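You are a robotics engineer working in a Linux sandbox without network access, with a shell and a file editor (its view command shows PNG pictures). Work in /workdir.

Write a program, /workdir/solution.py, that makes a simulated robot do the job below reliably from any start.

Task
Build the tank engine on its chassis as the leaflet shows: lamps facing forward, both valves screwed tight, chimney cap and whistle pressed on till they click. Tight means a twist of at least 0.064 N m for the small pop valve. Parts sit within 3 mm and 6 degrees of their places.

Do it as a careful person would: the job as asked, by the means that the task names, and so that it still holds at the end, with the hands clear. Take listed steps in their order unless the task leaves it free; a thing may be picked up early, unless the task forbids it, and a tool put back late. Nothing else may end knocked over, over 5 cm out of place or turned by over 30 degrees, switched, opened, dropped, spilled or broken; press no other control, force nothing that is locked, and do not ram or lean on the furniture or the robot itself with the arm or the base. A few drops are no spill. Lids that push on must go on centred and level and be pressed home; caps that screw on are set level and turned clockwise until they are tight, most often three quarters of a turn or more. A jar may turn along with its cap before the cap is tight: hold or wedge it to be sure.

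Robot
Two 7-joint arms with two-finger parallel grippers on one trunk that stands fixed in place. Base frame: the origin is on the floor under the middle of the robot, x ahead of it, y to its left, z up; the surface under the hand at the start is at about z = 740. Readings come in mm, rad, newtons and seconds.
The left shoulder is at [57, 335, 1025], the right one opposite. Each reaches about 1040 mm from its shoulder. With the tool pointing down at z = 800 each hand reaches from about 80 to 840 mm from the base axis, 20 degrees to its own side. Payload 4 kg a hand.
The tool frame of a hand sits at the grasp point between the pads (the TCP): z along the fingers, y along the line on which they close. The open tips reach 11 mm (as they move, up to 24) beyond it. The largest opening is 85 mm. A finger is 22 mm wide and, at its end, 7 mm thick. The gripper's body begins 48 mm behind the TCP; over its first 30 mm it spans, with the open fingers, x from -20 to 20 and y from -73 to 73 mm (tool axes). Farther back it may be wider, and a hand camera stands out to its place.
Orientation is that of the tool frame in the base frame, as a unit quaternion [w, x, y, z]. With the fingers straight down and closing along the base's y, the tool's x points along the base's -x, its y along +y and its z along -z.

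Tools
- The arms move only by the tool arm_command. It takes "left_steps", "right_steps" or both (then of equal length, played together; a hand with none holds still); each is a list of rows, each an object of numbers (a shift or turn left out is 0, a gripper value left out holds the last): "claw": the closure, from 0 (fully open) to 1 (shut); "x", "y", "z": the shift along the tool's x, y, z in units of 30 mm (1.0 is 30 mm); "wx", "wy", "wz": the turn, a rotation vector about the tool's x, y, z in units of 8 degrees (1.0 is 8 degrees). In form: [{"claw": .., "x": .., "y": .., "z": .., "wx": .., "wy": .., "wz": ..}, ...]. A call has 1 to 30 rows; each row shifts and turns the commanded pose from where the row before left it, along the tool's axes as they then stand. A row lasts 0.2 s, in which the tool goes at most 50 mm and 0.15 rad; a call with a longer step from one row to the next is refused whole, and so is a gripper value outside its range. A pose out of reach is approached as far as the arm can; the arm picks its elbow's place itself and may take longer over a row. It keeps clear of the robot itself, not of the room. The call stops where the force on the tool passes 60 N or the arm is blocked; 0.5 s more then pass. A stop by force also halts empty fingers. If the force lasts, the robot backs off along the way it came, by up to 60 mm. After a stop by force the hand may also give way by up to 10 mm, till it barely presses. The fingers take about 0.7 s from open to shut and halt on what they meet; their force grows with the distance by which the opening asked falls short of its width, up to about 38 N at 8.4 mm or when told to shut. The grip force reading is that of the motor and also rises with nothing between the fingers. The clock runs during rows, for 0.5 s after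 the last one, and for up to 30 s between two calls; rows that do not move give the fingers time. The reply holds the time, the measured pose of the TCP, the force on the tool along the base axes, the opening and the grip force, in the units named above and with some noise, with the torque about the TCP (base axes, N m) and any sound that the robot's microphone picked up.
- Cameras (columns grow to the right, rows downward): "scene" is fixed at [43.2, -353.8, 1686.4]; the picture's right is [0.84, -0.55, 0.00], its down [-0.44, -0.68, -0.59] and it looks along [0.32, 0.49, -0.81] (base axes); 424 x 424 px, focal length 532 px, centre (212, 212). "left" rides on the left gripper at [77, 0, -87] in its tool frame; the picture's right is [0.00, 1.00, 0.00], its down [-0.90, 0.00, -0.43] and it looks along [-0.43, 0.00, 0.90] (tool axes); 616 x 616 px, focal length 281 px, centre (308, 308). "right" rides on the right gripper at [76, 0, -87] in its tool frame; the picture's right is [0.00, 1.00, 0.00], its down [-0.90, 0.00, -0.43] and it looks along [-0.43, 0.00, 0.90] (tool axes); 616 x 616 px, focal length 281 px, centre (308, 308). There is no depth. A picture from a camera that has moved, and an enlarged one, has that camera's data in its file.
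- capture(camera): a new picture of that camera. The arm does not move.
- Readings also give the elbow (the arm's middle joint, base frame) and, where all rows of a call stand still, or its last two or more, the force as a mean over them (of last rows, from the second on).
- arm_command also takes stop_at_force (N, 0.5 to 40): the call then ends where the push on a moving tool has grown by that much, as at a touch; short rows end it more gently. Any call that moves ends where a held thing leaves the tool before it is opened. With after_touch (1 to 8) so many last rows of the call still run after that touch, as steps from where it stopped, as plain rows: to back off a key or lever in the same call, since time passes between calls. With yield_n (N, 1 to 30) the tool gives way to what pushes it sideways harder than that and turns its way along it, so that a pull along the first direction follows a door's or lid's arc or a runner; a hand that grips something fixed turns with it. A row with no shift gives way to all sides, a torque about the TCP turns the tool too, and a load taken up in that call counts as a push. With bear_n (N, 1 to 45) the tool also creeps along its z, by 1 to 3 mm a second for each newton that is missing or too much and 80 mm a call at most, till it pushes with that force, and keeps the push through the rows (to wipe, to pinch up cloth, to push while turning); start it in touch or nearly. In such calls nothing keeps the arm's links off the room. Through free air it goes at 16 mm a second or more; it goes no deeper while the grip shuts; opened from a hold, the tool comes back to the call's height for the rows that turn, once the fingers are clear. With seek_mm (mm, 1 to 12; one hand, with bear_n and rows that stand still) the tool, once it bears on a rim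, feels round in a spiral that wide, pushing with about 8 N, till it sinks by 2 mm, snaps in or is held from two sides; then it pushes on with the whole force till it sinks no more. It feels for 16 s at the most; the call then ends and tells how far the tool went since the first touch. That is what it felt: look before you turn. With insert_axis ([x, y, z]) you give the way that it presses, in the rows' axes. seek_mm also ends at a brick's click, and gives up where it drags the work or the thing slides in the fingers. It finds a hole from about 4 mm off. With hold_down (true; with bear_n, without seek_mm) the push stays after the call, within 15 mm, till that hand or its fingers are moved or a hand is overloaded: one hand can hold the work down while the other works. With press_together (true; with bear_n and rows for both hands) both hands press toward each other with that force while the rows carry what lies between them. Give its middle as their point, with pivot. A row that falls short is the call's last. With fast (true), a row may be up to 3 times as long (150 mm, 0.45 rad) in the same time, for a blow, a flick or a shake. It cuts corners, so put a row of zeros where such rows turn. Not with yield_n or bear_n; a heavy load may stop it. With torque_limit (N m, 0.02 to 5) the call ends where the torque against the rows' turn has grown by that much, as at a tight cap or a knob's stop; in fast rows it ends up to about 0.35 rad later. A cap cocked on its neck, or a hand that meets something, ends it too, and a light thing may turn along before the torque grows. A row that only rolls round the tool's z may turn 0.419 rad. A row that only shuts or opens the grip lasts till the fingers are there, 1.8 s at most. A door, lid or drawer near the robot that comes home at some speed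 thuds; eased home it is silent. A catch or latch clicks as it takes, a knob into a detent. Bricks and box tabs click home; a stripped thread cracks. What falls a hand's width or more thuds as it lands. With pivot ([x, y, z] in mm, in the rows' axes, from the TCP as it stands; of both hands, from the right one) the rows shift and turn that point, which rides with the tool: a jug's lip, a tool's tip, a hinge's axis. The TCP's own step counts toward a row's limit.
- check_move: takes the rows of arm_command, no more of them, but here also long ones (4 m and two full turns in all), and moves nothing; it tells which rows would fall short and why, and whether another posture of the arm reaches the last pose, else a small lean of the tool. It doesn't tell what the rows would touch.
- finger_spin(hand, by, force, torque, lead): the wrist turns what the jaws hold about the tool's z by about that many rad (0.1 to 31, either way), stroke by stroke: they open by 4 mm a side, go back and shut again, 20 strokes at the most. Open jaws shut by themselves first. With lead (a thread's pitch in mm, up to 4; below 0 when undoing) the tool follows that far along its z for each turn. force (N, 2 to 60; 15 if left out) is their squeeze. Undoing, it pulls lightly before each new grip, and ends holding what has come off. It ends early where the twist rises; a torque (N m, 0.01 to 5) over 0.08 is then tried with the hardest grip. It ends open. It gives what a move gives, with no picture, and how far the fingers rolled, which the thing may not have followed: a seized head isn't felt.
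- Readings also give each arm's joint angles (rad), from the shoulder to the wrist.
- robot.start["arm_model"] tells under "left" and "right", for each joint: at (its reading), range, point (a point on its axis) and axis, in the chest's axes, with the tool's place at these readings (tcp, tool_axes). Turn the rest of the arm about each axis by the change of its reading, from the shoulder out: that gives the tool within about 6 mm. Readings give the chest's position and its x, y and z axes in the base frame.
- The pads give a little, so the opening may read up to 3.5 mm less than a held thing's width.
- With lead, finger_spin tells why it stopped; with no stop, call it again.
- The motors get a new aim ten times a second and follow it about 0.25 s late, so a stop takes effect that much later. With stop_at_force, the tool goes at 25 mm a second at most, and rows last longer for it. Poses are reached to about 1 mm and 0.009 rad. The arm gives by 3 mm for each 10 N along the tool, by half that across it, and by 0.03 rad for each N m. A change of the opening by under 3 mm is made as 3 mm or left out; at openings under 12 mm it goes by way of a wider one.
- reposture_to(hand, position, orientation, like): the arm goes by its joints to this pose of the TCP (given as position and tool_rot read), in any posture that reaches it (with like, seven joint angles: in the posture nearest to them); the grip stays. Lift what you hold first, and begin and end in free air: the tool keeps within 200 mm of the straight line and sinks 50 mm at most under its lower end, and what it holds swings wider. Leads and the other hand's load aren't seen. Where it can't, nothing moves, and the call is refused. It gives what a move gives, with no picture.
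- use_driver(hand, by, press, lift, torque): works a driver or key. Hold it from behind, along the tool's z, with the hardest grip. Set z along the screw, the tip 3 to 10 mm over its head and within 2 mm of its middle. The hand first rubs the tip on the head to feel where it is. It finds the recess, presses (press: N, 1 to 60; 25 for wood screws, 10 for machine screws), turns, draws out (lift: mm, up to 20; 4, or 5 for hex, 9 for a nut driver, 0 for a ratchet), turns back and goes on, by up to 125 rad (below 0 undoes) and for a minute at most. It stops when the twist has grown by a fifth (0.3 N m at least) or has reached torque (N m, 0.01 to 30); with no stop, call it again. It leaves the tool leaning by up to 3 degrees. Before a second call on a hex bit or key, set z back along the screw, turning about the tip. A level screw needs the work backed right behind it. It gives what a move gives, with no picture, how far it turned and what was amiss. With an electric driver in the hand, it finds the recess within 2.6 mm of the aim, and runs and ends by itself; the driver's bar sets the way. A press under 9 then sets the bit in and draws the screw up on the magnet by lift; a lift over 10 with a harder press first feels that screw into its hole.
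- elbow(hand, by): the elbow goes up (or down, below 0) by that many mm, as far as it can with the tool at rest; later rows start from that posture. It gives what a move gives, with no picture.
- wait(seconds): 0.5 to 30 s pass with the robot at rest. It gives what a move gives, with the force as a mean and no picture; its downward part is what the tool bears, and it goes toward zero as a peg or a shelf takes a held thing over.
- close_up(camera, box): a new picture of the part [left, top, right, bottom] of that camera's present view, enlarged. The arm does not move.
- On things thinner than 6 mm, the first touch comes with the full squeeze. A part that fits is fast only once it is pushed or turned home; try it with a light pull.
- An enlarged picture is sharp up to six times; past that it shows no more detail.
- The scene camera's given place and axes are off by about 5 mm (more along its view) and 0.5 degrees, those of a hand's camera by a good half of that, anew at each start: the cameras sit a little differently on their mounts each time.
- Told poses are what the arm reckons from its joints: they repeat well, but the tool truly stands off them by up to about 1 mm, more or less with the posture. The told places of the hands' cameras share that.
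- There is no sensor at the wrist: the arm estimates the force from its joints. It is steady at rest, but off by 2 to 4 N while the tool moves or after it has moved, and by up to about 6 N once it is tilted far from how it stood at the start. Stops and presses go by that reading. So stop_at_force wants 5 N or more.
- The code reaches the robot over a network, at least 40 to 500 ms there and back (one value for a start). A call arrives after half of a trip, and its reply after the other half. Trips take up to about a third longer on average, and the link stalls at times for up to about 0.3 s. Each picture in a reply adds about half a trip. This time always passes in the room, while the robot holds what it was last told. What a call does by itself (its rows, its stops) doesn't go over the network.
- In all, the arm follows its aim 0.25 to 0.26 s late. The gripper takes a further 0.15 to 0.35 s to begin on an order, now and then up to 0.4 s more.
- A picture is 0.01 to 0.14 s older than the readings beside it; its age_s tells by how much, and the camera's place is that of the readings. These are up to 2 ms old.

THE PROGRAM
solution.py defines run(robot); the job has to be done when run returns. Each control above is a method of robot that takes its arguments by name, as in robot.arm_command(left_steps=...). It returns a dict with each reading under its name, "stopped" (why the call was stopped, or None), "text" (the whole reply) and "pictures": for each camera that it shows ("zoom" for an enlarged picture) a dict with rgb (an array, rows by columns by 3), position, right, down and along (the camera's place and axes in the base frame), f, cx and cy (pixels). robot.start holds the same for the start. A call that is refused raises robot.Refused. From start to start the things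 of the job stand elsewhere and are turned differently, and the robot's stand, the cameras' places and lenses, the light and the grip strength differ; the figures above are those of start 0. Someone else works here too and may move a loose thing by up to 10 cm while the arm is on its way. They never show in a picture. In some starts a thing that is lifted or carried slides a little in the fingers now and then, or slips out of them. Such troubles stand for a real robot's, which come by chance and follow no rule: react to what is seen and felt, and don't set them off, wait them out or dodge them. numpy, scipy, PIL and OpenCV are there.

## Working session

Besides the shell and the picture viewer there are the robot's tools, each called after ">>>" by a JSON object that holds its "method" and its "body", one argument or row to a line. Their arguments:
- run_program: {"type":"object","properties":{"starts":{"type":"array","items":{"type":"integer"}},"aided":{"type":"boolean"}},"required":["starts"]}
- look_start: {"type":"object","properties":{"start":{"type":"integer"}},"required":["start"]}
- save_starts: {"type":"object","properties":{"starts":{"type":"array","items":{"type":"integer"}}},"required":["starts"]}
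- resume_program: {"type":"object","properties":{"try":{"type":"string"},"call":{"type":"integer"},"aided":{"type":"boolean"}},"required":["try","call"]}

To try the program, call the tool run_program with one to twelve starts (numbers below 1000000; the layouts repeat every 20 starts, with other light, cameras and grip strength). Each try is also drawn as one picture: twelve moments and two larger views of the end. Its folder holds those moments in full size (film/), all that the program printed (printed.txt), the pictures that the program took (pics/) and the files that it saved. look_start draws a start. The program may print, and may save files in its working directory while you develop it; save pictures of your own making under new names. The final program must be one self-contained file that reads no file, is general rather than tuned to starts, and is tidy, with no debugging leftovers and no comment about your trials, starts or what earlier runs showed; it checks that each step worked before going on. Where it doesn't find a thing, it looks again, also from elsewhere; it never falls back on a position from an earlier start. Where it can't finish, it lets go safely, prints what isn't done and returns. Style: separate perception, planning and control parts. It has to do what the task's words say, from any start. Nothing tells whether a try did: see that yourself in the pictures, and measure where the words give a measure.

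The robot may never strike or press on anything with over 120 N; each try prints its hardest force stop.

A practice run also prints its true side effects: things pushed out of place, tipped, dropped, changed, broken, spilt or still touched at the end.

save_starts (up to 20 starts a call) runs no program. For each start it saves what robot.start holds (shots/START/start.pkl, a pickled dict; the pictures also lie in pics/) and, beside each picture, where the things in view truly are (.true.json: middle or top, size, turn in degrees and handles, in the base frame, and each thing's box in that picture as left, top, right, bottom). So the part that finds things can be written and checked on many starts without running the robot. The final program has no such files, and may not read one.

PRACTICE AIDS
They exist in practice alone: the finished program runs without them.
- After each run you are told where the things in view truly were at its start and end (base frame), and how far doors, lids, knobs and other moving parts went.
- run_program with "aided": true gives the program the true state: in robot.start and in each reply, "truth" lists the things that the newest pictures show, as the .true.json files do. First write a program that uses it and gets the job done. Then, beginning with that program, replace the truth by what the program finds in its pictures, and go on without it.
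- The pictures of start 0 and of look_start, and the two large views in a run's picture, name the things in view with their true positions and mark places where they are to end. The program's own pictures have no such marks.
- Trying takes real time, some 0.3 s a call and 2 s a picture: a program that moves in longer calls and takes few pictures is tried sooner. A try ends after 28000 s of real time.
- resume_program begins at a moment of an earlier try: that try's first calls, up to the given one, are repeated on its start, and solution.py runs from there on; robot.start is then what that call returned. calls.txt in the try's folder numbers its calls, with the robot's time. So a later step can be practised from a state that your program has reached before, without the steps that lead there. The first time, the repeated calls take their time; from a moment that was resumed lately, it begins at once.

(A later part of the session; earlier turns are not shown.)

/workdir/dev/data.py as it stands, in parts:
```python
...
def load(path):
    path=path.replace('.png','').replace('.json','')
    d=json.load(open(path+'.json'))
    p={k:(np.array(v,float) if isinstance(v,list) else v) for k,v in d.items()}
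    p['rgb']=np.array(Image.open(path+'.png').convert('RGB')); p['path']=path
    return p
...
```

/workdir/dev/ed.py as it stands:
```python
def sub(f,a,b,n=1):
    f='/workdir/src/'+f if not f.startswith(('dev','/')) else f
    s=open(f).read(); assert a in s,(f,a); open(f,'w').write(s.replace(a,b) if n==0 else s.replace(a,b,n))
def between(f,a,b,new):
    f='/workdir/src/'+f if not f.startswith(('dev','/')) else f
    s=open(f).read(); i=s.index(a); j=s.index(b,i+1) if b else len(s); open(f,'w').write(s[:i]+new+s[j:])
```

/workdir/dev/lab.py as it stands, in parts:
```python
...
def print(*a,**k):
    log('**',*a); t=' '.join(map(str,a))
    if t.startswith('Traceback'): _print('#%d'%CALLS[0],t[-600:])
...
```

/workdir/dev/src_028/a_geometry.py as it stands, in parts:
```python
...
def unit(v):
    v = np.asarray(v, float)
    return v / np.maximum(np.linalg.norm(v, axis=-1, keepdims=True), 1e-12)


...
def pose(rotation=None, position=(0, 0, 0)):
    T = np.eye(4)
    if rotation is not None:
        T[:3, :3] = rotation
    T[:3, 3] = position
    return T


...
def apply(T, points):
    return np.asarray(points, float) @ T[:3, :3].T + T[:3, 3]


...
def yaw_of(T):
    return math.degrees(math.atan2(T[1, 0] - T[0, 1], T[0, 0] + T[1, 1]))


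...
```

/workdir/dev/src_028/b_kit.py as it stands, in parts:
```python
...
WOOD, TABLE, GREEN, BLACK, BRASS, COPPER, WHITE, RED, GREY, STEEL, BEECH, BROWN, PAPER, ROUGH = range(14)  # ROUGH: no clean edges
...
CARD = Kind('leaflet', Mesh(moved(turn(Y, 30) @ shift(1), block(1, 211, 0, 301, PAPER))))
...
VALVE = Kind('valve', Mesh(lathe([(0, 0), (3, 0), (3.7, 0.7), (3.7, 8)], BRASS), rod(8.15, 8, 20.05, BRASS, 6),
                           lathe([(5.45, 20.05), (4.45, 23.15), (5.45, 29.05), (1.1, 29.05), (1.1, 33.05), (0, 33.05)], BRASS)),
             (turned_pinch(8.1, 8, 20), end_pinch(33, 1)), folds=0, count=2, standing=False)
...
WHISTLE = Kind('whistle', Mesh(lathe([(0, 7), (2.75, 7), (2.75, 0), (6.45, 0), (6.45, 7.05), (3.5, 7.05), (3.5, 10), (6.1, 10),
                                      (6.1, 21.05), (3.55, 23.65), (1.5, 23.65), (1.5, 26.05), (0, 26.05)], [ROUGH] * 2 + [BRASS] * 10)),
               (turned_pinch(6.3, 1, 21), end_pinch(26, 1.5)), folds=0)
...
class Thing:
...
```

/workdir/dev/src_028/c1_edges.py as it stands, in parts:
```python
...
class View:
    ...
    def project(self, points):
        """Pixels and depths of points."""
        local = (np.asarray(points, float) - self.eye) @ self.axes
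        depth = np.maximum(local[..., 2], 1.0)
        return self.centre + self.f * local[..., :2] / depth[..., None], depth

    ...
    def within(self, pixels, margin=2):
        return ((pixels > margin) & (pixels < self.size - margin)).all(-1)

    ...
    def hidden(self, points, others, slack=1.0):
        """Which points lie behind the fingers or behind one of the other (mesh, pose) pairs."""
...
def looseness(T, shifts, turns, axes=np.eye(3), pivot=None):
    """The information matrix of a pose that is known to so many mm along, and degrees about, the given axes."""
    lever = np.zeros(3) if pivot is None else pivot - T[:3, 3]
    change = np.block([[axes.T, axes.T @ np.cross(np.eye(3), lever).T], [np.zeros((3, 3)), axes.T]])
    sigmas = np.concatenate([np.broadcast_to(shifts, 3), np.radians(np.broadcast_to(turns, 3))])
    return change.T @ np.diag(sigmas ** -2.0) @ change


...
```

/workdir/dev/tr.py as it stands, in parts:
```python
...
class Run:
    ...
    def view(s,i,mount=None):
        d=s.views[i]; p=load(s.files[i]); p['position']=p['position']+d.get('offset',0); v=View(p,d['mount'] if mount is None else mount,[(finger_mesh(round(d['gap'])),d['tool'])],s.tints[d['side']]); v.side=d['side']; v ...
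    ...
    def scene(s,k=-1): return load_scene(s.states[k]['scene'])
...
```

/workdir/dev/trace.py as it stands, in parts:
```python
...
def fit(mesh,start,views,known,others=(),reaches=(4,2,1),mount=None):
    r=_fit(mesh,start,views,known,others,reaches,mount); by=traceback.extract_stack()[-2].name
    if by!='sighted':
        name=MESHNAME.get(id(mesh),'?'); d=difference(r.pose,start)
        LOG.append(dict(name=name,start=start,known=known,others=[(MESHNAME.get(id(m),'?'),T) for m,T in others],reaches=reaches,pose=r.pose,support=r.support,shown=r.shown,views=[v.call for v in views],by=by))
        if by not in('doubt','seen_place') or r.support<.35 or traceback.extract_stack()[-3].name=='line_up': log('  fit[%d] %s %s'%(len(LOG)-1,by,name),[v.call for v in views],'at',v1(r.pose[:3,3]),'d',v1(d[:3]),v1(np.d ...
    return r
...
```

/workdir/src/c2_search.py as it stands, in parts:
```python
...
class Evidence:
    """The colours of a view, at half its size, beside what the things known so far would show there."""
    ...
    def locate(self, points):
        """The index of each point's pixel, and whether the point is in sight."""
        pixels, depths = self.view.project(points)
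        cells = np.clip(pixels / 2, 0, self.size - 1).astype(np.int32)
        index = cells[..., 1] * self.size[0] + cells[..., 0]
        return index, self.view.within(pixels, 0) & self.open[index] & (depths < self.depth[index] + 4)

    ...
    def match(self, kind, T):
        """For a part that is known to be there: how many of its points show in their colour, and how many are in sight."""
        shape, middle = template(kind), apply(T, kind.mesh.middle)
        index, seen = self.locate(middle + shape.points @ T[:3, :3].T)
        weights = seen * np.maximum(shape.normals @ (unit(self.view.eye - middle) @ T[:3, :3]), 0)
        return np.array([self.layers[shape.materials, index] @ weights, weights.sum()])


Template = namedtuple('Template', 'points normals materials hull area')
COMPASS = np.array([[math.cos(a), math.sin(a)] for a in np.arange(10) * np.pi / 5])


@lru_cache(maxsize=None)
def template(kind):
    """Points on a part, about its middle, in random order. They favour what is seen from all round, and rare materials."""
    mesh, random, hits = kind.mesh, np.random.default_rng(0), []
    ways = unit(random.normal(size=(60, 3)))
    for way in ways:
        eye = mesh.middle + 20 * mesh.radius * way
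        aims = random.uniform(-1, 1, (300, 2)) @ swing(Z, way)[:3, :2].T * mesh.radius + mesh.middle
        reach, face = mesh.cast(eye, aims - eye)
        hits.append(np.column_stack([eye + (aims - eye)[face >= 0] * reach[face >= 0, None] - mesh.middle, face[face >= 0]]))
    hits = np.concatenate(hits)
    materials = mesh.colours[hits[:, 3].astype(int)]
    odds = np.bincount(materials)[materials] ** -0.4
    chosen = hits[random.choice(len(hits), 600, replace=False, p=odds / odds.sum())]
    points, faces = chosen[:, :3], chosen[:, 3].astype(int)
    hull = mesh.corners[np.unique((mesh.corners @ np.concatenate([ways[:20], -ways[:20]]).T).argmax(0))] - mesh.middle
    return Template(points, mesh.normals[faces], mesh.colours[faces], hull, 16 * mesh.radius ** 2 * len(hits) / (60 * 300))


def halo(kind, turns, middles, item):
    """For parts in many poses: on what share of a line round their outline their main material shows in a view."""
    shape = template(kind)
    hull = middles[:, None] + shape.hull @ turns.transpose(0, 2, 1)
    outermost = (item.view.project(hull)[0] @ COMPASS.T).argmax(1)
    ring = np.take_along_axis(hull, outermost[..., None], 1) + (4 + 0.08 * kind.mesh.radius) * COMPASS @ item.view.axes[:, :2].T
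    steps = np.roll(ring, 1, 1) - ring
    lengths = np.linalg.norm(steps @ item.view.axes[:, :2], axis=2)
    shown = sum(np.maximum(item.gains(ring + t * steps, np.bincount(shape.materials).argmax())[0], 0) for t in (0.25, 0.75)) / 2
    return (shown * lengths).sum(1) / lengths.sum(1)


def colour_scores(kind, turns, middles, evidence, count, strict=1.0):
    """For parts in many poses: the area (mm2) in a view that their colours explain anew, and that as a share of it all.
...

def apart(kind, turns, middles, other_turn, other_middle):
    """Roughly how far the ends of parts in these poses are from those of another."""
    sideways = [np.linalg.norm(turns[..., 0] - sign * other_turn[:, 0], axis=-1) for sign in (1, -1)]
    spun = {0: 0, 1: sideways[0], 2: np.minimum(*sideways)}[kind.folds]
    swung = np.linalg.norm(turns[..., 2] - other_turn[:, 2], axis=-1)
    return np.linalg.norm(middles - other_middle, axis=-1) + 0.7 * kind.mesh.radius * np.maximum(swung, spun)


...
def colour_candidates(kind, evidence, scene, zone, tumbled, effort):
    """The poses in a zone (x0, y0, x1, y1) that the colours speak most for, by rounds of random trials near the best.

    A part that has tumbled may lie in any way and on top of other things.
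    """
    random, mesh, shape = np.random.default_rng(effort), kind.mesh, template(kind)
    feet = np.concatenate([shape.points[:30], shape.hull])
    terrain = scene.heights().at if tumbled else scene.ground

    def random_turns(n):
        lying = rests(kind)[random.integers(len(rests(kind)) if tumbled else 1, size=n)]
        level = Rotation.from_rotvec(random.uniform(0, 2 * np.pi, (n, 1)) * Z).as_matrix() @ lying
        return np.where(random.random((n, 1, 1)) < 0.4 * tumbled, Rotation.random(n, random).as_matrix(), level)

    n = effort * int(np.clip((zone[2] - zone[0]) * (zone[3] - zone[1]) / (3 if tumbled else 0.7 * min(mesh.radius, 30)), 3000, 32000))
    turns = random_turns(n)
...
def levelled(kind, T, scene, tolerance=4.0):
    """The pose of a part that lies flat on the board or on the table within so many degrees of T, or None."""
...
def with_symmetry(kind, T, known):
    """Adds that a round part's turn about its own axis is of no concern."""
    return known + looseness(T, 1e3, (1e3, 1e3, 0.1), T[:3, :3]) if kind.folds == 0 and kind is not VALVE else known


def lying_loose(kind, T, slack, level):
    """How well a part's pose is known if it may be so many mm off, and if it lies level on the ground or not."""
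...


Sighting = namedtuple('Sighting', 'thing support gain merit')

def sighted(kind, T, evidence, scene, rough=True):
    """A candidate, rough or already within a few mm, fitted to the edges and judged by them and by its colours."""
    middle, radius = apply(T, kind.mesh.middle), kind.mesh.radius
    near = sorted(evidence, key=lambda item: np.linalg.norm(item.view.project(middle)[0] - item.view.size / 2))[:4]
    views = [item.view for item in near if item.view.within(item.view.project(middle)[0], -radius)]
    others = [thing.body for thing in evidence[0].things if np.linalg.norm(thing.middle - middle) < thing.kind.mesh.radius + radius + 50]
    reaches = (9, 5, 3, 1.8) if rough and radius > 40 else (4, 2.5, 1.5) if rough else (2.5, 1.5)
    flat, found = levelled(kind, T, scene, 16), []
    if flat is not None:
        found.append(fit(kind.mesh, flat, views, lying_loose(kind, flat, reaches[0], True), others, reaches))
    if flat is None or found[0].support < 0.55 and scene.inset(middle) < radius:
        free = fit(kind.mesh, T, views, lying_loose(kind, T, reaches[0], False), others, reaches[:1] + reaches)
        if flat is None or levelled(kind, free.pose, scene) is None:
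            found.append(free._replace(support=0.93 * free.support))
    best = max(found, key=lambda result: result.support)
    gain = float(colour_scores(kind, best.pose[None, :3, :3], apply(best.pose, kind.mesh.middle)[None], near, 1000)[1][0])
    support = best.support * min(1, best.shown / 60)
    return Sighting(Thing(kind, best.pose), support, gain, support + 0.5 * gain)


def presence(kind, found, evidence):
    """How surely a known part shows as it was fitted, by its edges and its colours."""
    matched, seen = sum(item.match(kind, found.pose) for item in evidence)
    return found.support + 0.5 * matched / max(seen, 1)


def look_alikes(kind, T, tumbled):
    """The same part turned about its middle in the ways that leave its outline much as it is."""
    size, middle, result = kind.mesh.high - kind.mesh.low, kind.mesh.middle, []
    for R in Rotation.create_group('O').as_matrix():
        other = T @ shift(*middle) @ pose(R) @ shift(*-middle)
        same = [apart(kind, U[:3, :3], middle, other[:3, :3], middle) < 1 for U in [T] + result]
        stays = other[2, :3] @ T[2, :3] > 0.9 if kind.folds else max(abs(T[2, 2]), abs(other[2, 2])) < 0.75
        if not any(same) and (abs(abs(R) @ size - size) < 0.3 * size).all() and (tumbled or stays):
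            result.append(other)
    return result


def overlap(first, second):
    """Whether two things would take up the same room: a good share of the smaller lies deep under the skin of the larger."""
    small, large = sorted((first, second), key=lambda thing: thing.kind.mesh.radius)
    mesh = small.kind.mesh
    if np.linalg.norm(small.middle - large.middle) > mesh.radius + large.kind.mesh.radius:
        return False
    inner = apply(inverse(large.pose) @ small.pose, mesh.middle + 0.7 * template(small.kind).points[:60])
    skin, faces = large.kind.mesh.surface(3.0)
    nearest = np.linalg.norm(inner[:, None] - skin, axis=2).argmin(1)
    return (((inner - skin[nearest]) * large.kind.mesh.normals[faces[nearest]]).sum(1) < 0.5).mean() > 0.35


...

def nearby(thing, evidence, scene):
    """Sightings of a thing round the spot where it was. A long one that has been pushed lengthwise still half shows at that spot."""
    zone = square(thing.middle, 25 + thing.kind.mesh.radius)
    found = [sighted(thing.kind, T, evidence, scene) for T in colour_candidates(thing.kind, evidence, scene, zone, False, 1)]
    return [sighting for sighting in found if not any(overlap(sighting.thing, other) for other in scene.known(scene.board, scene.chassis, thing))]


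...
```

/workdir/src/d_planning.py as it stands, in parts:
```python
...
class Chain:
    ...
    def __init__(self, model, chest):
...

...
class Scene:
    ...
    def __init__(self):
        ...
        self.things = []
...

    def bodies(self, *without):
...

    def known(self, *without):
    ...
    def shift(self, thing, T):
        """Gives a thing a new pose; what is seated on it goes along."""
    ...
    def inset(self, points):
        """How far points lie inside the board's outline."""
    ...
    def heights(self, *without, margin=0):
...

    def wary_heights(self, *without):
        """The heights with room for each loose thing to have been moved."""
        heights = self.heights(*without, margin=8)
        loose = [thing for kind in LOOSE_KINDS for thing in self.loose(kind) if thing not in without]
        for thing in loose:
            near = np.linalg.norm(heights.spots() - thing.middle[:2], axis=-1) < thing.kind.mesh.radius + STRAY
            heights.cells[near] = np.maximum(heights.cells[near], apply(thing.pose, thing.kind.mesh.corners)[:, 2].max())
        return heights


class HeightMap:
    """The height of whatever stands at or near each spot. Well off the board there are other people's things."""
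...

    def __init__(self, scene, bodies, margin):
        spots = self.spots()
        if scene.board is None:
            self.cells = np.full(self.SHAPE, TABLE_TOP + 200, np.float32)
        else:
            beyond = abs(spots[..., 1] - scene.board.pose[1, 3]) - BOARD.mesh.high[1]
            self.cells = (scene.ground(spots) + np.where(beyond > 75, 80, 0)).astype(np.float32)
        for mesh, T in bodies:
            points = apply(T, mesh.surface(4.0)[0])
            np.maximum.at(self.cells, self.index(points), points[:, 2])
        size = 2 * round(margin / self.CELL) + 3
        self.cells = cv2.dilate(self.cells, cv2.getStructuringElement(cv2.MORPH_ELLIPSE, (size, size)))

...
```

```bash
cd /workdir && cat > dev/rivals2.py <<'EOF'
exec(open('/workdir/dev/tr.py').read())
def nm(T):
    u=T[2,:3]; i=abs(u).argmax(); return ('+' if u[i]>0 else '-')+'xyz'[i]+'%.0f'%np.degrees(np.arccos(min(1,abs(u[i]))))
def accent(kind,T,item):
    shape=template(kind); main=np.bincount(shape.materials).argmax(); acc=(shape.materials!=main)&(shape.materials!=ROUGH)
    if not acc.any(): return np.zeros(2)
    pts=apply(T,kind.mesh.middle+shape.points[acc]); index,seen=item.locate(pts)
    w=seen*~item.view.hidden(pts,[(kind.mesh,T)],.4)*np.maximum((shape.normals[acc]@T[:3,:3].T*unit(item.view.eye-pts)).sum(1),0)
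    return np.array([item.layers[shape.materials[acc],index]@w,w.sum()])/(.25*acc.sum())
def each(kind,T,ev,others):
    out=[]
    for item in ev:
        f=fit(kind.mesh,T,[item.view],with_symmetry(kind,T,looseness(T,.7,1,pivot=apply(T,kind.mesh.middle))),others,(2.5,1.5))
        if f.shown>40:
            g=colour_scores(kind,f.pose[None,:3,:3],apply(f.pose,kind.mesh.middle)[None],[item],1000)[1][0]
            out.append([f.support,g,*accent(kind,f.pose,item)])
    return np.mean(out,0) if out else np.zeros(4)
for a in sys.argv[1:]:
    name,n=a.split('.'); r=Run('030_start'+name); d=pickle.load(open(r.dir+'/lab.pkl','rb'))['drops'][int(n)]
    sc=r.scene(d['state']); th=sc.things[d['index']]; print('==',a,d['kind'],nm(th.pose)); k=th.kind
    for tag,vs in (('far',r.finds[d['find']]['views']),('near',d['views']),('hover',d['hover'])):
        ev=[Evidence(r.view(i),sc.known(th)) for i in vs]; t0=time.time()
        ss=[sighted(th.kind,T,ev,sc) for T in [th.pose]+look_alikes(th.kind,th.pose,True)]
        ss=[(s,each(k,s.thing.pose,ev,sc.bodies(th))) for s in ss]; ss.sort(key=lambda p:-(p[1][0]+.5*p[1][1]+.5*(p[1][2]-.5*p[1][3])))
        print('  ',tag,' | '.join('%s y%.0f S%.2f G%.2f A%.2f/%.2f'%(nm(s.thing.pose),yaw_of(s.thing.pose),*e) for s,e in ss[:4]),'%.1fs'%(time.time()-t0))
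EOF
python dev/rivals2.py 205.2 205.4 205.7 205.9 208.8 208.7 208.1 205.10 208.3
```

```text
== 205.2 lamp -x0
   far -x12 y-108 S0.48 G0.74 A0.20/0.26 | -y12 y166 S0.46 G0.49 A0.30/0.55 | -x0 y76 S0.45 G0.58 A0.03/0.26 | +y12 y-15 S0.44 G0.46 A0.21/0.57 1.4s
   near -x0 y-105 S0.50 G0.72 A0.21/0.29 | -y4 y162 S0.50 G0.55 A0.44/0.68 | +y4 y167 S0.50 G0.50 A0.15/0.53 | +y0 y-14 S0.44 G0.48 A0.24/0.59 3.0s
   hover -y0 y165 S0.69 G0.71 A0.68/0.81 | -x0 y-103 S0.60 G0.64 A0.04/0.05 | +y0 y-15 S0.62 G0.50 A0.00/0.05 | +y9 y172 S0.51 G0.60 A0.77/1.38 1.2s
== 205.4 sandbox -x0
   far -x0 y116 S0.37 G0.78 A0.42/0.60 | -x0 y-57 S0.52 G0.72 A0.00/0.88 | +y0 y122 S0.42 G0.55 A0.00/0.34 | -x0 y35 S0.38 G0.64 A0.00/0.41 1.3s
   near -x0 y123 S0.68 G0.87 A0.77/0.89 | -x0 y-55 S0.62 G0.77 A0.00/0.55 | -x0 y34 S0.52 G0.72 A0.00/0.45 | +y0 y126 S0.49 G0.57 A0.00/0.33 1.7s
   hover -x0 y124 S0.74 G0.74 A0.00/0.00 | -x0 y-147 S0.63 G0.69 A0.00/0.32 | +y0 y-54 S0.55 G0.76 A0.00/0.13 | -z0 y6 S0.46 G0.68 A0.00/0.00 0.7s
== 205.7 smokebox +x0
   far +x0 y51 S0.33 G0.67 A2.70/3.09 | +x0 y-129 S0.09 G0.33 A2.53/2.98 | -x0 y-130 S0.26 G0.63 A0.06/0.10 | +y0 y-39 S0.22 G0.58 A0.17/0.36 1.9s
   near +x0 y51 S0.38 G0.65 A2.65/3.08 | +x0 y-130 S0.18 G0.30 A2.43/2.94 | -x0 y-130 S0.28 G0.57 A0.06/0.09 | +y0 y-39 S0.22 G0.52 A0.20/0.37 1.3s
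   hover +x0 y50 S0.54 G0.81 A1.69/2.06 | +x0 y-134 S0.33 G0.34 A1.68/2.51 | -y0 y142 S0.42 G0.58 A0.00/0.01 | -x0 y-129 S0.42 G0.52 A0.00/0.00 0.4s
== 205.9 lamp -x16
   far -x24 y159 S0.60 G0.86 A0.22/0.31 | -x13 y-18 S0.59 G0.80 A0.10/0.22 | +y13 y72 S0.53 G0.58 A0.08/0.37 | +y20 y-114 S0.51 G0.58 A0.21/0.67 1.3s
   near -x3 y-15 S0.63 G0.73 A0.14/0.23 | +y2 y74 S0.57 G0.49 A0.14/0.50 | -x12 y161 S0.45 G0.64 A0.03/0.23 | -y5 y-103 S0.51 G0.31 A0.09/0.58 2.3s
   hover -x3 y-19 S0.63 G0.55 A0.11/0.21 | -y2 y-108 S0.62 G0.36 A0.09/0.23 | -x13 y172 S0.45 G0.46 A0.00/0.20 | +y13 y-100 S0.44 G0.41 A0.02/0.26 0.7s
== 208.8 lamp +z0
   far +z0 y-21 S0.58 G0.54 A0.78/1.32 | -z0 y173 S0.63 G0.41 A0.07/0.14 | +z0 y69 S0.55 G0.46 A0.62/1.22 | -z0 y92 S0.58 G0.32 A0.00/0.08 1.2s
   near -z0 y-117 S0.71 G0.48 A0.23/0.32 | +z0 y-21 S0.59 G0.48 A0.72/1.56 | -x0 y-21 S0.53 G0.48 A0.00/0.33 | -x0 y160 S0.50 G0.40 A0.00/0.24 1.4s
   hover +z0 y-20 S0.72 G0.68 A0.36/0.76 | -z0 y2 S0.64 G0.58 A0.00/0.00 | +z0 y70 S0.62 G0.55 A0.42/1.02 | -z0 y-84 S0.58 G0.43 A0.00/0.13 0.8s
== 208.7 lamp +y0
   far -x0 y27 S0.62 G0.75 A0.04/0.10 | +y0 y117 S0.62 G0.66 A0.11/0.33 | -x0 y-153 S0.58 G0.66 A0.21/0.48 | -y0 y116 S0.49 G0.45 A0.35/0.91 1.2s
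   near +y0 y117 S0.65 G0.70 A0.39/0.57 | -x0 y27 S0.61 G0.74 A0.14/0.24 | -x0 y-154 S0.51 G0.62 A0.04/0.34 | -y0 y117 S0.50 G0.46 A0.31/0.82 2.3s
   hover +y0 y117 S0.77 G0.68 A0.74/0.84 | -x0 y26 S0.69 G0.68 A0.43/0.54 | -x0 y-154 S0.56 G0.62 A0.00/0.03 | -y0 y-63 S0.59 G0.41 A0.62/1.10 1.0s
== 208.1 sandbox -y4
   far -y4 y70 S0.50 G0.89 A0.27/0.42 | -z0 y113 S0.33 G0.85 A0.00/0.00 | +y0 y71 S0.51 G0.76 A0.00/0.65 | -z0 y154 S0.24 G0.53 A0.00/0.00 1.0s
   near -y2 y73 S0.63 G0.88 A0.40/0.54 | +y0 y71 S0.57 G0.76 A0.00/0.57 | -z0 y-148 S0.32 G0.81 A0.00/0.00 | -z0 y-1 S0.23 G0.62 A0.00/0.00 1.0s
   hover -y1 y71 S0.86 G0.91 A1.46/1.73 | +y0 y71 S0.55 G0.87 A0.00/0.00 | -z0 y-41 S0.39 G0.71 A0.00/0.00 | -z0 y86 S0.24 G0.59 A0.00/0.00 0.7s
== 205.10 sandbox +z3
   far +z0 y-102 S0.62 G0.64 A1.32/2.38 | -y11 y-104 S0.51 G0.58 A0.00/0.63 | -z0 y-25 S0.29 G0.65 A0.00/0.00 | +y0 y-102 S0.52 G0.51 A0.00/0.88 1.3s
   near +z0 y-102 S0.79 G0.81 A1.92/2.37 | +y0 y-102 S0.61 G0.57 A0.00/0.57 | -z0 y139 S0.37 G0.66 A0.00/0.00 | -y3 y-105 S0.56 G0.54 A0.00/0.56 1.3s
   hover +z0 y-103 S0.77 G0.88 A1.70/1.98 | +y0 y-102 S0.56 G0.75 A0.00/0.00 | -z0 y51 S0.44 G0.74 A0.00/0.00 | +x6 y-19 S0.41 G0.50 A0.00/0.00 0.6s
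== 208.3 smokebox +z0
   far +z0 y-53 S0.68 G0.65 A0.32/0.37 | +z0 y-141 S0.38 G0.55 A0.18/0.60 | +z0 y38 S0.34 G0.51 A0.18/0.73 | -z0 y-114 S0.21 G0.44 A0.08/0.10 1.1s
   near +z0 y-52 S0.71 G0.65 A0.41/0.49 | +z0 y38 S0.38 G0.61 A0.16/0.35 | +z0 y-142 S0.36 G0.57 A0.17/0.64 | -z0 y-141 S0.18 G0.48 A0.20/0.25 1.1s
   hover +z0 y-52 S0.75 G0.65 A0.58/0.70 | +z0 y129 S0.57 G0.63 A0.15/0.18 | +z0 y-139 S0.32 G0.56 A0.15/0.19 | -z0 y-31 S0.27 G0.30 A0.22/0.24 0.5s
```

```bash
cd /workdir && grep -n -E "^\*\*|^==|read smokebox|read whistle|fine whistle|plan whistle" runs/030_start207/trace.txt | cut -c1-190 | head -70
```

```text
41:  read smokebox [547.4 -43.9 749.1] yaw 27 tilt 0 s0.57 g0.69 m0.92 
55:  read whistle [266.8 -104.4 745.8] yaw 82 tilt 90 s0.56 g0.75 m0.93 
60:** find[1] views [11, 22] of 21 NOT ['lamp'] leads [('lamp', '[458 -53 761]', 0.75), ('lamp', '[458 -53 761]', 0.75)] 54s
67:== [0] bunker  call 88
68:== [1] smokebox  call 88
73:  read smokebox [547.6 -44.2 749.0] yaw 27 tilt 0 s0.72 g0.76 m1.10 
85:** DROP smokebox [345 -131 882]
91:** find[3] views [28, 30] of 2 NOT ['smokebox', 'whistle'] leads [('smokebox', '[224 -276 767]', 0.46), ('smokebox', '[218 -19 777]', 0.43), ('smokebox', '[217 -2 782]', 0.43)] 34s
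102:  read smokebox [218.7 -309.5 838.8] yaw -73 tilt 68 s0.13 g0.75 m0.51 
103:  read smokebox [152.8 -217.2 743.0] yaw -179 tilt 7 s0.22 g0.73 m0.59 
104:  read smokebox [221.1 -311.1 848.8] yaw -179 tilt 64 s0.24 g0.69 m0.58 
105:  read smokebox [235.3 -358.3 839.0] yaw -170 tilt 55 s0.13 g0.79 m0.53 
106:  read smokebox [183.3 -181.8 831.9] yaw -81 tilt 92 s0.13 g0.83 m0.54 FLIP from m0.48
107:  read smokebox [186.8 -283.8 863.0] yaw -43 tilt 96 s0.21 g0.60 m0.51 FLIP from m0.47
108:** find[4] views [31, 33] of 1 NOT ['smokebox'] leads [('smokebox', '[150 -213 786]', 0.59), ('smokebox', '[204 -347 866]', 0.58), ('smokebox', '[178 -224 826]', 0.54)] 16s
115:  read smokebox [186.0 41.1 782.8] yaw -174 tilt 61 s0.29 g0.67 m0.62 FLIP from m0.54
116:  read smokebox [141.6 -94.3 746.5] yaw -89 tilt 16 s0.18 g0.71 m0.54 FLIP from m0.53
117:  read smokebox [195.2 -106.4 761.5] yaw 144 tilt 60 s0.08 g0.76 m0.46 
118:  read smokebox [137.4 -98.5 739.4] yaw -88 tilt 19 s0.16 g0.76 m0.53 FLIP from m0.51
119:  read smokebox [179.5 -27.6 771.0] yaw -136 tilt 61 s0.20 g0.61 m0.51 FLIP from m0.48
120:  read smokebox [174.4 81.0 768.4] yaw 174 tilt 63 s0.07 g0.78 m0.46 
121:  read smokebox [188.7 -86.4 772.7] yaw 170 tilt 60 s0.07 g0.77 m0.45 
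122:** find[5] views [34, 36] of 1 NOT ['smokebox'] leads [('smokebox', '[150 -97 781]', 0.53), ('smokebox', '[140 -31 789]', 0.51), ('smokebox', '[146 53 786]', 0.46)] 20s
128:  read smokebox [138.0 -151.8 734.7] yaw -91 tilt 11 s0.18 g0.76 m0.56 FLIP from m0.51
129:  read smokebox [135.0 -301.3 729.1] yaw -180 tilt 18 s0.14 g0.67 m0.48 
130:  read smokebox [229.6 -262.1 833.0] yaw 173 tilt 72 s0.21 g0.72 m0.56 FLIP from m0.46
131:  read smokebox [262.2 -282.4 863.0] yaw -110 tilt 87 s0.17 g0.77 m0.56 FLIP from m0.42
132:  read smokebox [138.0 -298.7 733.1] yaw -88 tilt 11 s0.15 g0.80 m0.55 FLIP from m0.42
133:  read smokebox [135.0 -303.9 728.5] yaw 179 tilt 17 s0.16 g0.77 m0.55 
134:  read smokebox [191.0 -307.3 891.0] yaw 33 tilt 123 s0.16 g0.76 m0.54 FLIP from m0.50
135:  read smokebox [188.2 -296.8 867.9] yaw -1 tilt 102 s0.11 g0.78 m0.49 
136:  read smokebox [135.7 -146.6 728.6] yaw -93 tilt 15 s0.14 g0.70 m0.49 FLIP from m0.47
137:  read smokebox [262.8 -326.8 849.8] yaw -143 tilt 97 s0.10 g0.71 m0.46 FLIP from m0.44
138:  read smokebox [219.2 -304.0 824.4] yaw -117 tilt 174 s0.14 g0.66 m0.47 FLIP from m0.42
139:  read smokebox [169.0 -322.8 763.2] yaw 118 tilt 54 s0.09 g0.64 m0.42 
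140:** find[6] views [37, 38] of 1 NOT ['smokebox'] leads [('smokebox', '[143 -303 771]', 0.55), ('smokebox', '[223 -298 864]', 0.54), ('smokebox', '[229 -300 855]', 0.49)] 24s
154:  read whistle [553.5 267.6 863.4] yaw 169 tilt 174 s0.67 g0.45 m0.90 
155:** find[7] views [39, 50] of 2 NOT ['smokebox'] leads [] 32s
171:  read whistle [560.7 186.4 868.2] yaw -114 tilt 165 s0.55 g0.64 m0.87 FLIP from m0.70
172:  read smokebox [283.6 -110.6 828.1] yaw 108 tilt 48 s0.28 g0.94 m0.75 
173:  read smokebox [289.6 -115.7 841.2] yaw -169 tilt 47 s0.41 g0.83 m0.83 FLIP from m0.73
175:== [2] after smokebox  call 225
181:== [3] chimney cap  call 238
198:** DROP chimney cap [474 -142 845]
208:** find[9] views [69, 71] of 2 NOT ['chimney cap'] leads [('chimney cap', '[452 -114 760]', 0.67), ('chimney cap', '[452 -114 760]', 0.65), ('chimney cap', '[518 -295 748]', 0.52)] 24s
215:== [4] after chimney cap  call 273
225:== [5] filler lid  call 290
245:** DROP filler lid [561 -70 933]
257:== [6] after filler lid  call 326
267:== [7] sandbox  call 343
282:** lab the sandbox slipped out of the fingers
283:== [8] whistle  call 356
286:  fine whistle s0.16 g-0.80 m-0.24
287:  read whistle [562.2 187.3 868.5] yaw -102 tilt 166 s0.16 g-0.80 m-0.24 
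288:** grab the whistle is not where it was
307:** find[12] views [91, 93] of 2 NOT ['whistle'] leads [('whistle', '[704 76 791]', 0.41)] 40s
310:  read whistle [702.4 64.3 802.2] yaw 28 tilt 101 s0.39 g0.19 m0.49 
311:  read whistle [733.9 72.2 785.2] yaw -174 tilt 73 s0.33 g0.30 m0.48 
312:  read whistle [703.2 72.5 781.8] yaw -8 tilt 79 s0.44 g0.21 m0.55 
313:  read whistle [726.2 55.7 770.9] yaw -169 tilt 110 s0.62 g0.00 m0.62 FLIP from m0.55
314:  read whistle [699.7 65.6 760.4] yaw -43 tilt 64 s0.46 g0.12 m0.52 
315:  read whistle [711.2 56.1 781.5] yaw 60 tilt 95 s0.41 g0.12 m0.47 
316:** find[13] views [94, 95] of 1 NOT ['whistle'] leads [('whistle', '[714 59 766]', 0.62), ('whistle', '[716 71 784]', 0.55), ('whistle', '[710 60 766]', 0.52)] 7s
333:  read whistle [553.3 267.5 857.9] yaw -124 tilt 173 s0.47 g0.37 m0.65 FLIP from m0.60
334:  read smokebox [261.0 -146.3 836.0] yaw 104 tilt 53 s0.41 g0.99 m0.90 
335:  read whistle [553.0 267.3 862.4] yaw -180 tilt 178 s0.55 g0.46 m0.77 
336:  read whistle [553.1 267.3 861.5] yaw 102 tilt 175 s0.59 g0.32 m0.75 FLIP from m0.55
337:** find[14] views [96, 107] of 3 NOT ['whistle'] leads [('whistle', '[553 268 849]', 0.77), ('whistle', '[554 267 849]', 0.75)] 51s
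341:** find[15] views [108, 110] of 1 NOT ['whistle'] leads [] 4s
355:  read whistle [561.1 186.7 870.4] yaw -126 tilt 164 s0.64 g0.27 m0.78 
```

```bash
cd /workdir && for r in runs/029_start10?; do echo $r; grep -E "^\*\* (DROP|Not)|^== " $r/trace.txt | cut -c1-60 | tr '\n' ';' | sed 's/call [0-9]*//g; s/== \[//g; s/  */ /g' | cut -c1-1100; echo; done; cat dev/ed.py; diff -r dev/src_028 src | head -150
```

```text
runs/029_start100
0] left side tank ;1] right side tank ;2] boiler ;3] smokebox ;4] rear valve ;** DROP valve [464 30 866];5] rear valve ;6] rear valve ;7] rear valve ;8] front valve ;9] front valve ;10] front valve ;11] left filler lid ;12] right filler lid ;13] dome cover ;14] chimney ;15] chimney cap ;16] chimney cap ;17] bunker ;18] coal ;19] cab ;20] roof ;** DROP roof [450 -21 888];21] roof ;22] whistle ;23] whistle ;24] left lamp ;** DROP lamp [419 74 911];25] left lamp ;26] right lamp ;27] left sandbox ;** DROP sandbox [426 83 905];28] left sandbox ;29] left sandbox ;30] right sandbox ;31] right sandbox ;32] right sandbox ;33] right sandbox ;34] right sandbox ;35] right sandbox ;36] right sandbox ;37] right sandbox ;38] right sandbox ;** Not done: dev limit at right sandbox;

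runs/029_start101
0] left side tank ;1] right side tank ;** DROP side tank [419 443 861];2] right side tank ;3] boiler ;4] smokebox ;** DROP smokebox [465 69 945];5] smokebox ;6] smokebox ;7] rear valve ;** DROP valve [413 62 899];8] rear valve ;9] rear valve ;10] front valve ;11] front valve ;12] front valve ;** DROP valve [488 89 937];13] front valve ;14] front valve ;15] front valve ;16] front valve ;17] left filler lid ;** DROP filler lid [507 156 906];18] left filler lid ;** DROP filler lid [508 156 911];19] left filler lid ;20] left filler lid ;21] left filler lid ;22] left filler lid ;23] left filler lid ;24] left filler lid ;25] left filler lid ;** Not done: dev limit at left filler lid;

runs/029_start102
0] left side tank ;** DROP side tank [364 342 879];1] left side tank ;2] left side tank ;** DROP side tank [404 321 884];3] left side tank ;** DROP coal [428 514 826];4] left side tank ;5] left side tank ;6] left side tank ;7] left side tank ;8] left side tank ;** Not done: dev limit at left side tank;

runs/029_start103
0] left side tank ;1] right side tank ;** DROP side tank [421 378 880];2] right side tank ;** DROP filler lid [451 611 819];3] right side tank ;4] right side tank ;5] right side tank ;6] right side tank ;7] right side tank ;8] right side tank ;9] right side tank ;** Not done: dev limit at right side tank;

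def sub(f,a,b,n=1):
    f='/workdir/src/'+f if not f.startswith(('dev','/')) else f
    s=open(f).read(); assert a in s,(f,a); open(f,'w').write(s.replace(a,b) if n==0 else s.replace(a,b,n))
def between(f,a,b,new):
    f='/workdir/src/'+f if not f.startswith(('dev','/')) else f
    s=open(f).read(); i=s.index(a); j=s.index(b,i+1) if b else len(s); open(f,'w').write(s[:i]+new+s[j:])
diff -r dev/src_028/c2_search.py src/c2_search.py
225c225
<     return T[2, 3] if T[2, 2] > 0.9 else apply(T, kind.mesh.corners)[:, 2].min()
---
>     return T[2, 3] if T[2, 2] > 0.999 else apply(T, kind.mesh.corners)[:, 2].min()
diff -r dev/src_028/d_planning.py src/d_planning.py
12c12
< STOPOVER_COST, EASY, AWKWARD = 25.0, 150.0, 260.0       # costs of moves
---
> STOPOVER_COST, RIGHTING_COST, EASY, AWKWARD = 25.0, 90.0, 150.0, 260.0      # costs of moves
487a488,496
> def sites_at(scene, thing, spot, R):
>     """Sites at which a thing, turned like this and then about the vertical, touches the board at a spot."""
>     kind = thing.kind
>     T = pose(R, -R @ kind.mesh.middle)
>     T[2, 3] -= footing(kind, T)
>     span = 360 if R[2, 2] < 0.999 else 360 // kind.folds if kind.folds else 1
>     return [Site(scene, thing, shift(*spot, BOARD_TOP) @ turn(Z, yaw) @ T) for yaw in range(0, span, 45)]
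> 
> 
490,499c499,501
<     kind = thing.kind
<     upright = kind.standing and thing.pose[2, 2] > 0.8
<     for spot in free_spots(scene, thing):
<         for R in [np.eye(3)] if upright else rests(kind):
<             if R[2, 2] > -0.5:
<                 T = pose(R, -R @ kind.mesh.middle)
<                 T[2, 3] -= footing(kind, T)
<                 span = 360 if R[2, 2] < 0.5 else 360 // kind.folds if kind.folds else 1
<                 for yaw in range(0, span, 45):
<                     yield Site(scene, thing, shift(*spot, BOARD_TOP) @ turn(Z, yaw) @ T)
---
>     upright = thing.kind.standing and thing.pose[2, 2] > 0.8
>     turns = [np.eye(3)] if upright else [R for R in rests(thing.kind) if R[2, 2] > -0.5]
>     return [site for spot in free_spots(scene, thing) for R in turns for site in sites_at(scene, thing, spot, R)]
522a525,562
> def turns_left(kind, up):
>     """How often a part that lies with this one of its own directions upward has to be turned over before it stands."""
>     one_grip = kind.folds == 0 or any(pinch.axis < 2 and abs(up[pinch.axis]) < 0.7 for pinch in kind.pinches)
>     return 0 if up[2] > 0.7 else 1 if up[2] > -0.7 and one_grip else 2
> 
> 
> def teetering(kind, R):
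>     """Turns from which a part, once let go, drops back to this rest: the rest tilted over each of its edges."""
>     size = kind.mesh.high - kind.mesh.low
>     axes = [Y, -Y] if kind.folds == 0 else [X, -X, Y, -Y]
>     return [turn(axis, 0.6 * math.degrees(math.atan2(abs(np.cross(axis, Z) @ R) @ size, abs(R[2]) @ size)))[:3, :3] @ R for axis in axes]
> 
> 
> def righting_move(scene, thing):
>     """A move that gets a thing out into the open and, as far as it can, nearer to standing upright; or None."""
>     kind, source, best, limit = thing.kind, Site(scene, thing, thing.pose), None, 2 * AWKWARD
>     ups = thing.pose[2, :3] @ spins(kind)[:, :3, :3]
>     now = max(rests(kind), key=lambda R: (ups @ R[2]).max())
>     turns = [(now, RIGHTING_COST * turns_left(kind, now[2]))]
>     for R in rests(kind):
>         if turns_left(kind, R[2]) < turns_left(kind, now[2]):
>             toll = RIGHTING_COST * turns_left(kind, R[2])
>             turns += [(R, toll)] + [(tilted, toll + 15) for tilted in teetering(kind, R) if (ups @ tilted[2]).max() > (ups @ R[2]).max() + 0.05]
>     sites = [(toll + min(lower_bounds(source, site, side).min() for side in SHOULDERS), toll, site)
>              for spot in free_spots(scene, thing, 2) for R, toll in turns for site in sites_at(scene, thing, spot, R)]
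>     tried = Counter()
>     for bound, toll, site in sorted(sites, key=lambda entry: entry[0]):
>         tried[toll] += 1
>         move = bound < limit and tried[toll] < 9 and best_move(source, site, min(limit - toll, AWKWARD), 600)
>         if move:
>             best, limit = move, move.cost + toll
>     return best
> 
> 
> def any_move(scene, things):
>     return next(filter(None, (righting_move(scene, thing) for thing in sorted(things, key=lambda thing: thing.stopovers))), None)
> 
> 
542c582,585
<     return move_toward(scene, seat, EASY) or move_toward(scene, seat, AWKWARD) or clearing_move(scene, scene.loose(seat.kind))
---
>     things = scene.loose(seat.kind)
>     tumbled = [thing for thing in things if thing.pose[2, 2] < 0.8 and seat.kind.standing]
>     return move_toward(scene, seat, EASY) or any_move(scene, tumbled) or move_toward(scene, seat, AWKWARD) \
>         or any_move(scene, [thing for thing in things if thing not in tumbled]) or clearing_move(scene, things)
diff -r dev/src_028/f_job.py src/f_job.py
277a278,280
>         if levelled(thing.kind, thing.pose, self.scene, 10) is None:
>             self.scene.lose(thing)
>             self.scout.unsure.append(thing.middle)
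```

```bash
cd /workdir && cp -r src dev/src_031pre && cat > /tmp/e1.py <<'EOF'
exec(open('/workdir/dev/ed.py').read())
sub('c2_search.py',"Template = namedtuple('Template', 'points normals materials hull area')","Template = namedtuple('Template', 'points normals materials main hull area')")
sub('c2_search.py',"""    return Template(points, mesh.normals[faces], mesh.colours[faces], hull, 16 * mesh.radius ** 2 * len(hits) / (60 * 300))""",
"""    area = 16 * mesh.radius ** 2 * len(hits) / (60 * 300)
    return Template(points, mesh.normals[faces], mesh.colours[faces], np.bincount(mesh.colours[faces]).argmax(), hull, area)""")
sub('c2_search.py',"np.bincount(shape.materials).argmax())[0], 0)","shape.main)[0], 0)")
sub('c2_search.py',"""        return np.array([self.layers[shape.materials, index] @ weights, weights.sum()])
""","""        return np.array([self.layers[shape.materials, index] @ weights, weights.sum()])

    def trimmings(self, kind, T):
        \"\"\"The same for its knobs and such, as shares of what one view shows of them on average.\"\"\"
        shape = template(kind)
        trim = (shape.materials != shape.main) & (shape.materials != ROUGH)
        points = apply(T, kind.mesh.middle + shape.points[trim])
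        index, seen = self.locate(points)
        facing = (shape.normals[trim] @ T[:3, :3].T * unit(self.view.eye - points)).sum(1)
        weights = (seen & ~self.view.hidden(points, [(kind.mesh, T)], 0.4)) * np.maximum(facing, 0)
        return np.array([self.layers[shape.materials[trim], index] @ weights, weights.sum()]) * 4 / max(trim.sum(), 1)
""")
sub('c2_search.py',"terrain = scene.heights().at if tumbled else scene.ground","terrain = scene.terrain().at if tumbled else scene.ground")
between('c2_search.py',"def sighted(","def presence(",'''def neighbours(kind, T, evidence):
    """The bodies of the known things round a part."""
    middle = apply(T, kind.mesh.middle)
    return [thing.body for thing in evidence[0].things
            if np.linalg.norm(thing.middle - middle) < thing.kind.mesh.radius + kind.mesh.radius + 50]


def colour_gain(kind, T, evidence):
    return float(colour_scores(kind, T[None, :3, :3], apply(T, kind.mesh.middle)[None], evidence, 1000)[1][0])


def most_direct(evidence, spot):
    return sorted(evidence, key=lambda item: np.linalg.norm(item.view.project(spot)[0] - item.view.size / 2))[:4]


def sighted(kind, T, evidence, scene, rough=True):
    """A candidate, rough or already within a few mm, fitted to the edges and judged by them and by its colours."""
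    middle, radius, others = apply(T, kind.mesh.middle), kind.mesh.radius, neighbours(kind, T, evidence)
    near = most_direct(evidence, middle)
    views = [item.view for item in near if item.view.within(item.view.project(middle)[0], -radius)]
    reaches = (9, 5, 3, 1.8) if rough and radius > 40 else (4, 2.5, 1.5) if rough else (2.5, 1.5)
    flat, found = levelled(kind, T, scene, 16), []
    if flat is not None:
        found.append(fit(kind.mesh, flat, views, lying_loose(kind, flat, reaches[0], True), others, reaches))
    if flat is None or found[0].support < 0.55 and (scene.inset(middle) < radius or overturned(kind, T)):
        free = fit(kind.mesh, T, views, lying_loose(kind, T, reaches[0], False), others, reaches[:1] + reaches)
        if flat is None or levelled(kind, free.pose, scene) is None:
            found.append(free._replace(support=0.93 * free.support))
    best = max(found, key=lambda result: result.support)
    support, gain = best.support * min(1, best.shown / 60), colour_gain(kind, best.pose, near)
    return Sighting(Thing(kind, best.pose), support, gain, support + 0.5 * gain)


def scrutiny(thing, evidence):
    """A finer merit: each view is fitted by itself, and trimmings that fail to show count against the pose."""
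    kind, others = thing.kind, neighbours(thing.kind, thing.pose, evidence)
    known, total, shown = with_symmetry(kind, thing.pose, looseness(thing.pose, 0.7, 1, pivot=thing.middle)), 0, 0
    for item in most_direct(evidence, thing.middle):
        found = fit(kind.mesh, thing.pose, [item.view], known, others, (2.5, 1.5))
        matched, due = item.trimmings(kind, found.pose)
        weight = min(found.shown, 100)
        total += weight * (found.support + 0.5 * colour_gain(kind, found.pose, [item]) - 0.5 * max(0.7 * due - matched, 0))
        shown += weight
    return total / max(shown, 60)


''')
sub('c2_search.py',"""def apart(kind""",'''def overturned(kind, T):
    """Whether a part lies otherwise than such parts are laid out."""
    return T[2, 2] < (-0.7 if kind in (VALVE, WHISTLE) else 0.8)


def apart(kind''')
between('c2_search.py',"def look_alikes(","def overlap(",'''def look_alikes(kind, T, tumbled):
    """The same part turned about the middle of its bulk in the ways that leave its outline much as it is."""
    mesh, result = kind.mesh, []
    bulk = mesh.quads[mesh.colours == template(kind).main].reshape(-1, 3)
    size, middle = mesh.high - mesh.low, (bulk.min(0) + bulk.max(0)) / 2
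    for R in Rotation.create_group('O').as_matrix():
        other = T @ shift(*middle) @ pose(R) @ shift(*-middle)
        same = [apart(kind, U[:3, :3], middle, other[:3, :3], middle) < 1 for U in [T] + result]
        stays = other[2, :3] @ T[2, :3] > 0.9 if kind.folds else max(abs(T[2, 2]), abs(other[2, 2])) < 0.75
        if not any(same) and (abs(abs(R) @ size - size) < 0.3 * size).all() and (tumbled or stays):
            result.append(other)
    return result


''')
sub('c2_search.py',"""def nearby(thing""",'''def closest_reading(thing, evidence, scene):
    """The sighting of a part that may lie in any way which stands up best to scrutiny."""
    kind, start = thing.kind, thing.pose
    for _ in range(2):
        rivals = [sighted(kind, T, evidence, scene) for T in [start] + look_alikes(kind, start, True)]
        rivals = sorted(rivals, key=lambda rival: -rival.merit)[:6] + rivals[:1]
        best = max(rivals, key=lambda rival: scrutiny(rival.thing, evidence))
        if best is rivals[-1]:
            break
        start = best.thing.pose
    return best


def nearby(thing''')
sub('d_planning.py',"""    def wary_heights(""",'''    def terrain(self):
        """The heights of what a fallen part may lie on."""
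        return HeightMap(self, [thing.body for thing in self.known(self.board) if thing.kind is not CARD], 0, 0)

    def wary_heights(''')
sub('d_planning.py',"def __init__(self, scene, bodies, margin):","def __init__(self, scene, bodies, margin, clutter=80):")
sub('d_planning.py',"np.where(beyond > 75, 80, 0)","np.where(beyond > 75, clutter, 0)")
EOF
python /tmp/e1.py && cat > dev/rivals3.py <<'EOF'
exec(open('/workdir/dev/tr.py').read())
def nm(T):
    u=T[2,:3]; i=abs(u).argmax(); return ('+' if u[i]>0 else '-')+'xyz'[i]+'%.0f'%np.degrees(np.arccos(min(1,abs(u[i]))))
for a in sys.argv[1:]:
    name,n=a.split('.'); r=Run('030_start'+name); d=pickle.load(open(r.dir+'/lab.pkl','rb'))['drops'][int(n)]
    sc=r.scene(d['state']); th=sc.things[d['index']]; k=th.kind
    ev=[Evidence(r.view(i),sc.known(th)) for i in d['views']]; t0=time.time()
    b=closest_reading(th,ev,sc); t=time.time()-t0
    ss=[b]+[sighted(k,T,ev,sc) for T in look_alikes(k,b.thing.pose,True)]; ss=sorted([(scrutiny(s.thing,ev),s) for s in ss],key=lambda p:-p[0])
    print(a,d['kind'],nm(th.pose),'->',nm(b.thing.pose),'y%.0f'%yaw_of(b.thing.pose),'%.1fs :'%t,' | '.join('%s y%.0f m%.2f M%.2f'%(nm(s.thing.pose),yaw_of(s.thing.pose),s.merit,e) for e,s in ss[:3]))
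EOF
python dev/rivals3.py 205.{0..10} 207.{1..3} 208.{0..9}
```

```text
205.0 cab +z6 -> +z5 y-37 1.3s : +z5 y-37 m0.69 M1.03 | -z6 y20 m0.63 M0.58 | -y5 y-36 m0.53 M0.55
205.1 chimney cap -x6 -> -x6 y106 0.5s : -x6 y106 m0.74 M1.00 | -x6 y-87 m0.65 M0.73
205.2 lamp -x0 -> -y0 y163 4.1s : -y0 y163 m0.60 M0.91 | -x0 y-105 m0.79 M0.85 | -x10 y76 m0.61 M0.64
205.3 filler lid -x26 -> -x26 y75 0.3s : -x26 y75 m1.06 M1.15 | -x28 y-52 m0.94 M1.04
205.4 sandbox -x0 -> -x0 y124 2.6s : -x0 y124 m0.94 M1.10 | -x0 y-56 m0.82 M0.81 | -x0 y34 m0.80 M0.75
205.5 whistle -x0 -> -x0 y169 0.5s : -x0 y169 m1.04 M1.23 | -x0 y-9 m0.60 M0.63
205.6 dome cover -x1 -> -x1 y-127 1.4s : -x1 y-127 m0.89 M1.32 | -x5 y54 m0.65 M0.74 | -z5 y64 m0.56 M0.59
205.7 smokebox +x0 -> -x0 y-129 3.9s : -x0 y-129 m0.71 M1.02 | +x0 y51 m0.57 M0.68 | +y1 y-39 m0.55 M0.55
205.8 chimney -x0 -> -x0 y-87 1.4s : -x0 y-87 m0.78 M1.16 | -x0 y93 m0.64 M0.76
205.9 lamp -x16 -> -x3 y-15 1.4s : -x3 y-15 m0.75 M0.98 | -x0 y162 m0.71 M0.75 | +y0 y72 m0.64 M0.71
205.10 sandbox +z3 -> +z0 y-102 1.8s : +z0 y-102 m0.81 M1.20 | -z0 y143 m0.60 M0.70 | +y6 y-96 m0.52 M0.64
207.1 chimney cap -x0 -> -x0 y60 0.7s : -x0 y60 m0.87 M0.93 | -x0 y-119 m0.71 M0.78
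207.2 filler lid -y36 -> -y36 y-29 0.3s : -y36 y-29 m1.00 M1.05 | +y37 y-101 m0.92 M0.98
207.3 dome cover -x37 -> -x37 y114 1.1s : -x37 y114 m1.04 M1.25 | +z16 y61 m0.55 M0.66 | -x37 y12 m0.50 M0.55
208.0 whistle -x14 -> -x14 y74 0.3s : -x14 y74 m1.04 M1.24 | -x23 y-133 m0.60 M0.64
208.1 sandbox -y4 -> -y2 y73 1.6s : -y2 y73 m1.00 M1.06 | +y0 y71 m0.90 M0.75 | -z10 y-87 m0.70 M0.73
208.2 chimney -x7 -> -x7 y55 0.4s : -x7 y55 m1.09 M1.17 | -x10 y-110 m0.66 M0.73
208.3 smokebox +z0 -> +z0 y-52 1.8s : +z0 y-52 m1.01 M1.03 | +z0 y38 m0.66 M0.64 | +z0 y128 m0.77 M0.56
208.4 filler lid +y6 -> +y6 y59 0.5s : +y6 y59 m1.06 M1.12 | -y6 y70 m0.82 M0.87
208.5 dome cover -x39 -> -x39 y-13 0.8s : -x39 y-13 m1.18 M1.30 | +z27 y-69 m0.56 M0.65 | +y22 y32 m0.59 M0.64
208.6 chimney cap -x0 -> -x0 y139 0.4s : -x0 y139 m1.03 M1.06 | -x0 y-39 m0.61 M0.66
208.7 lamp +y0 -> +y0 y117 2.9s : +y0 y117 m0.98 M0.99 | -x0 y27 m0.88 M0.97 | -x6 y-153 m0.80 M0.75
208.8 lamp +z0 -> -z0 y-119 3.2s : -z0 y-119 m0.85 M0.95 | -z3 y-13 m0.72 M0.73 | -z2 y45 m0.67 M0.73
208.9 filler lid +z0 -> +z0 y-127 0.4s : +z0 y-127 m1.21 M1.23 | -z0 y-7 m0.94 M0.99
```

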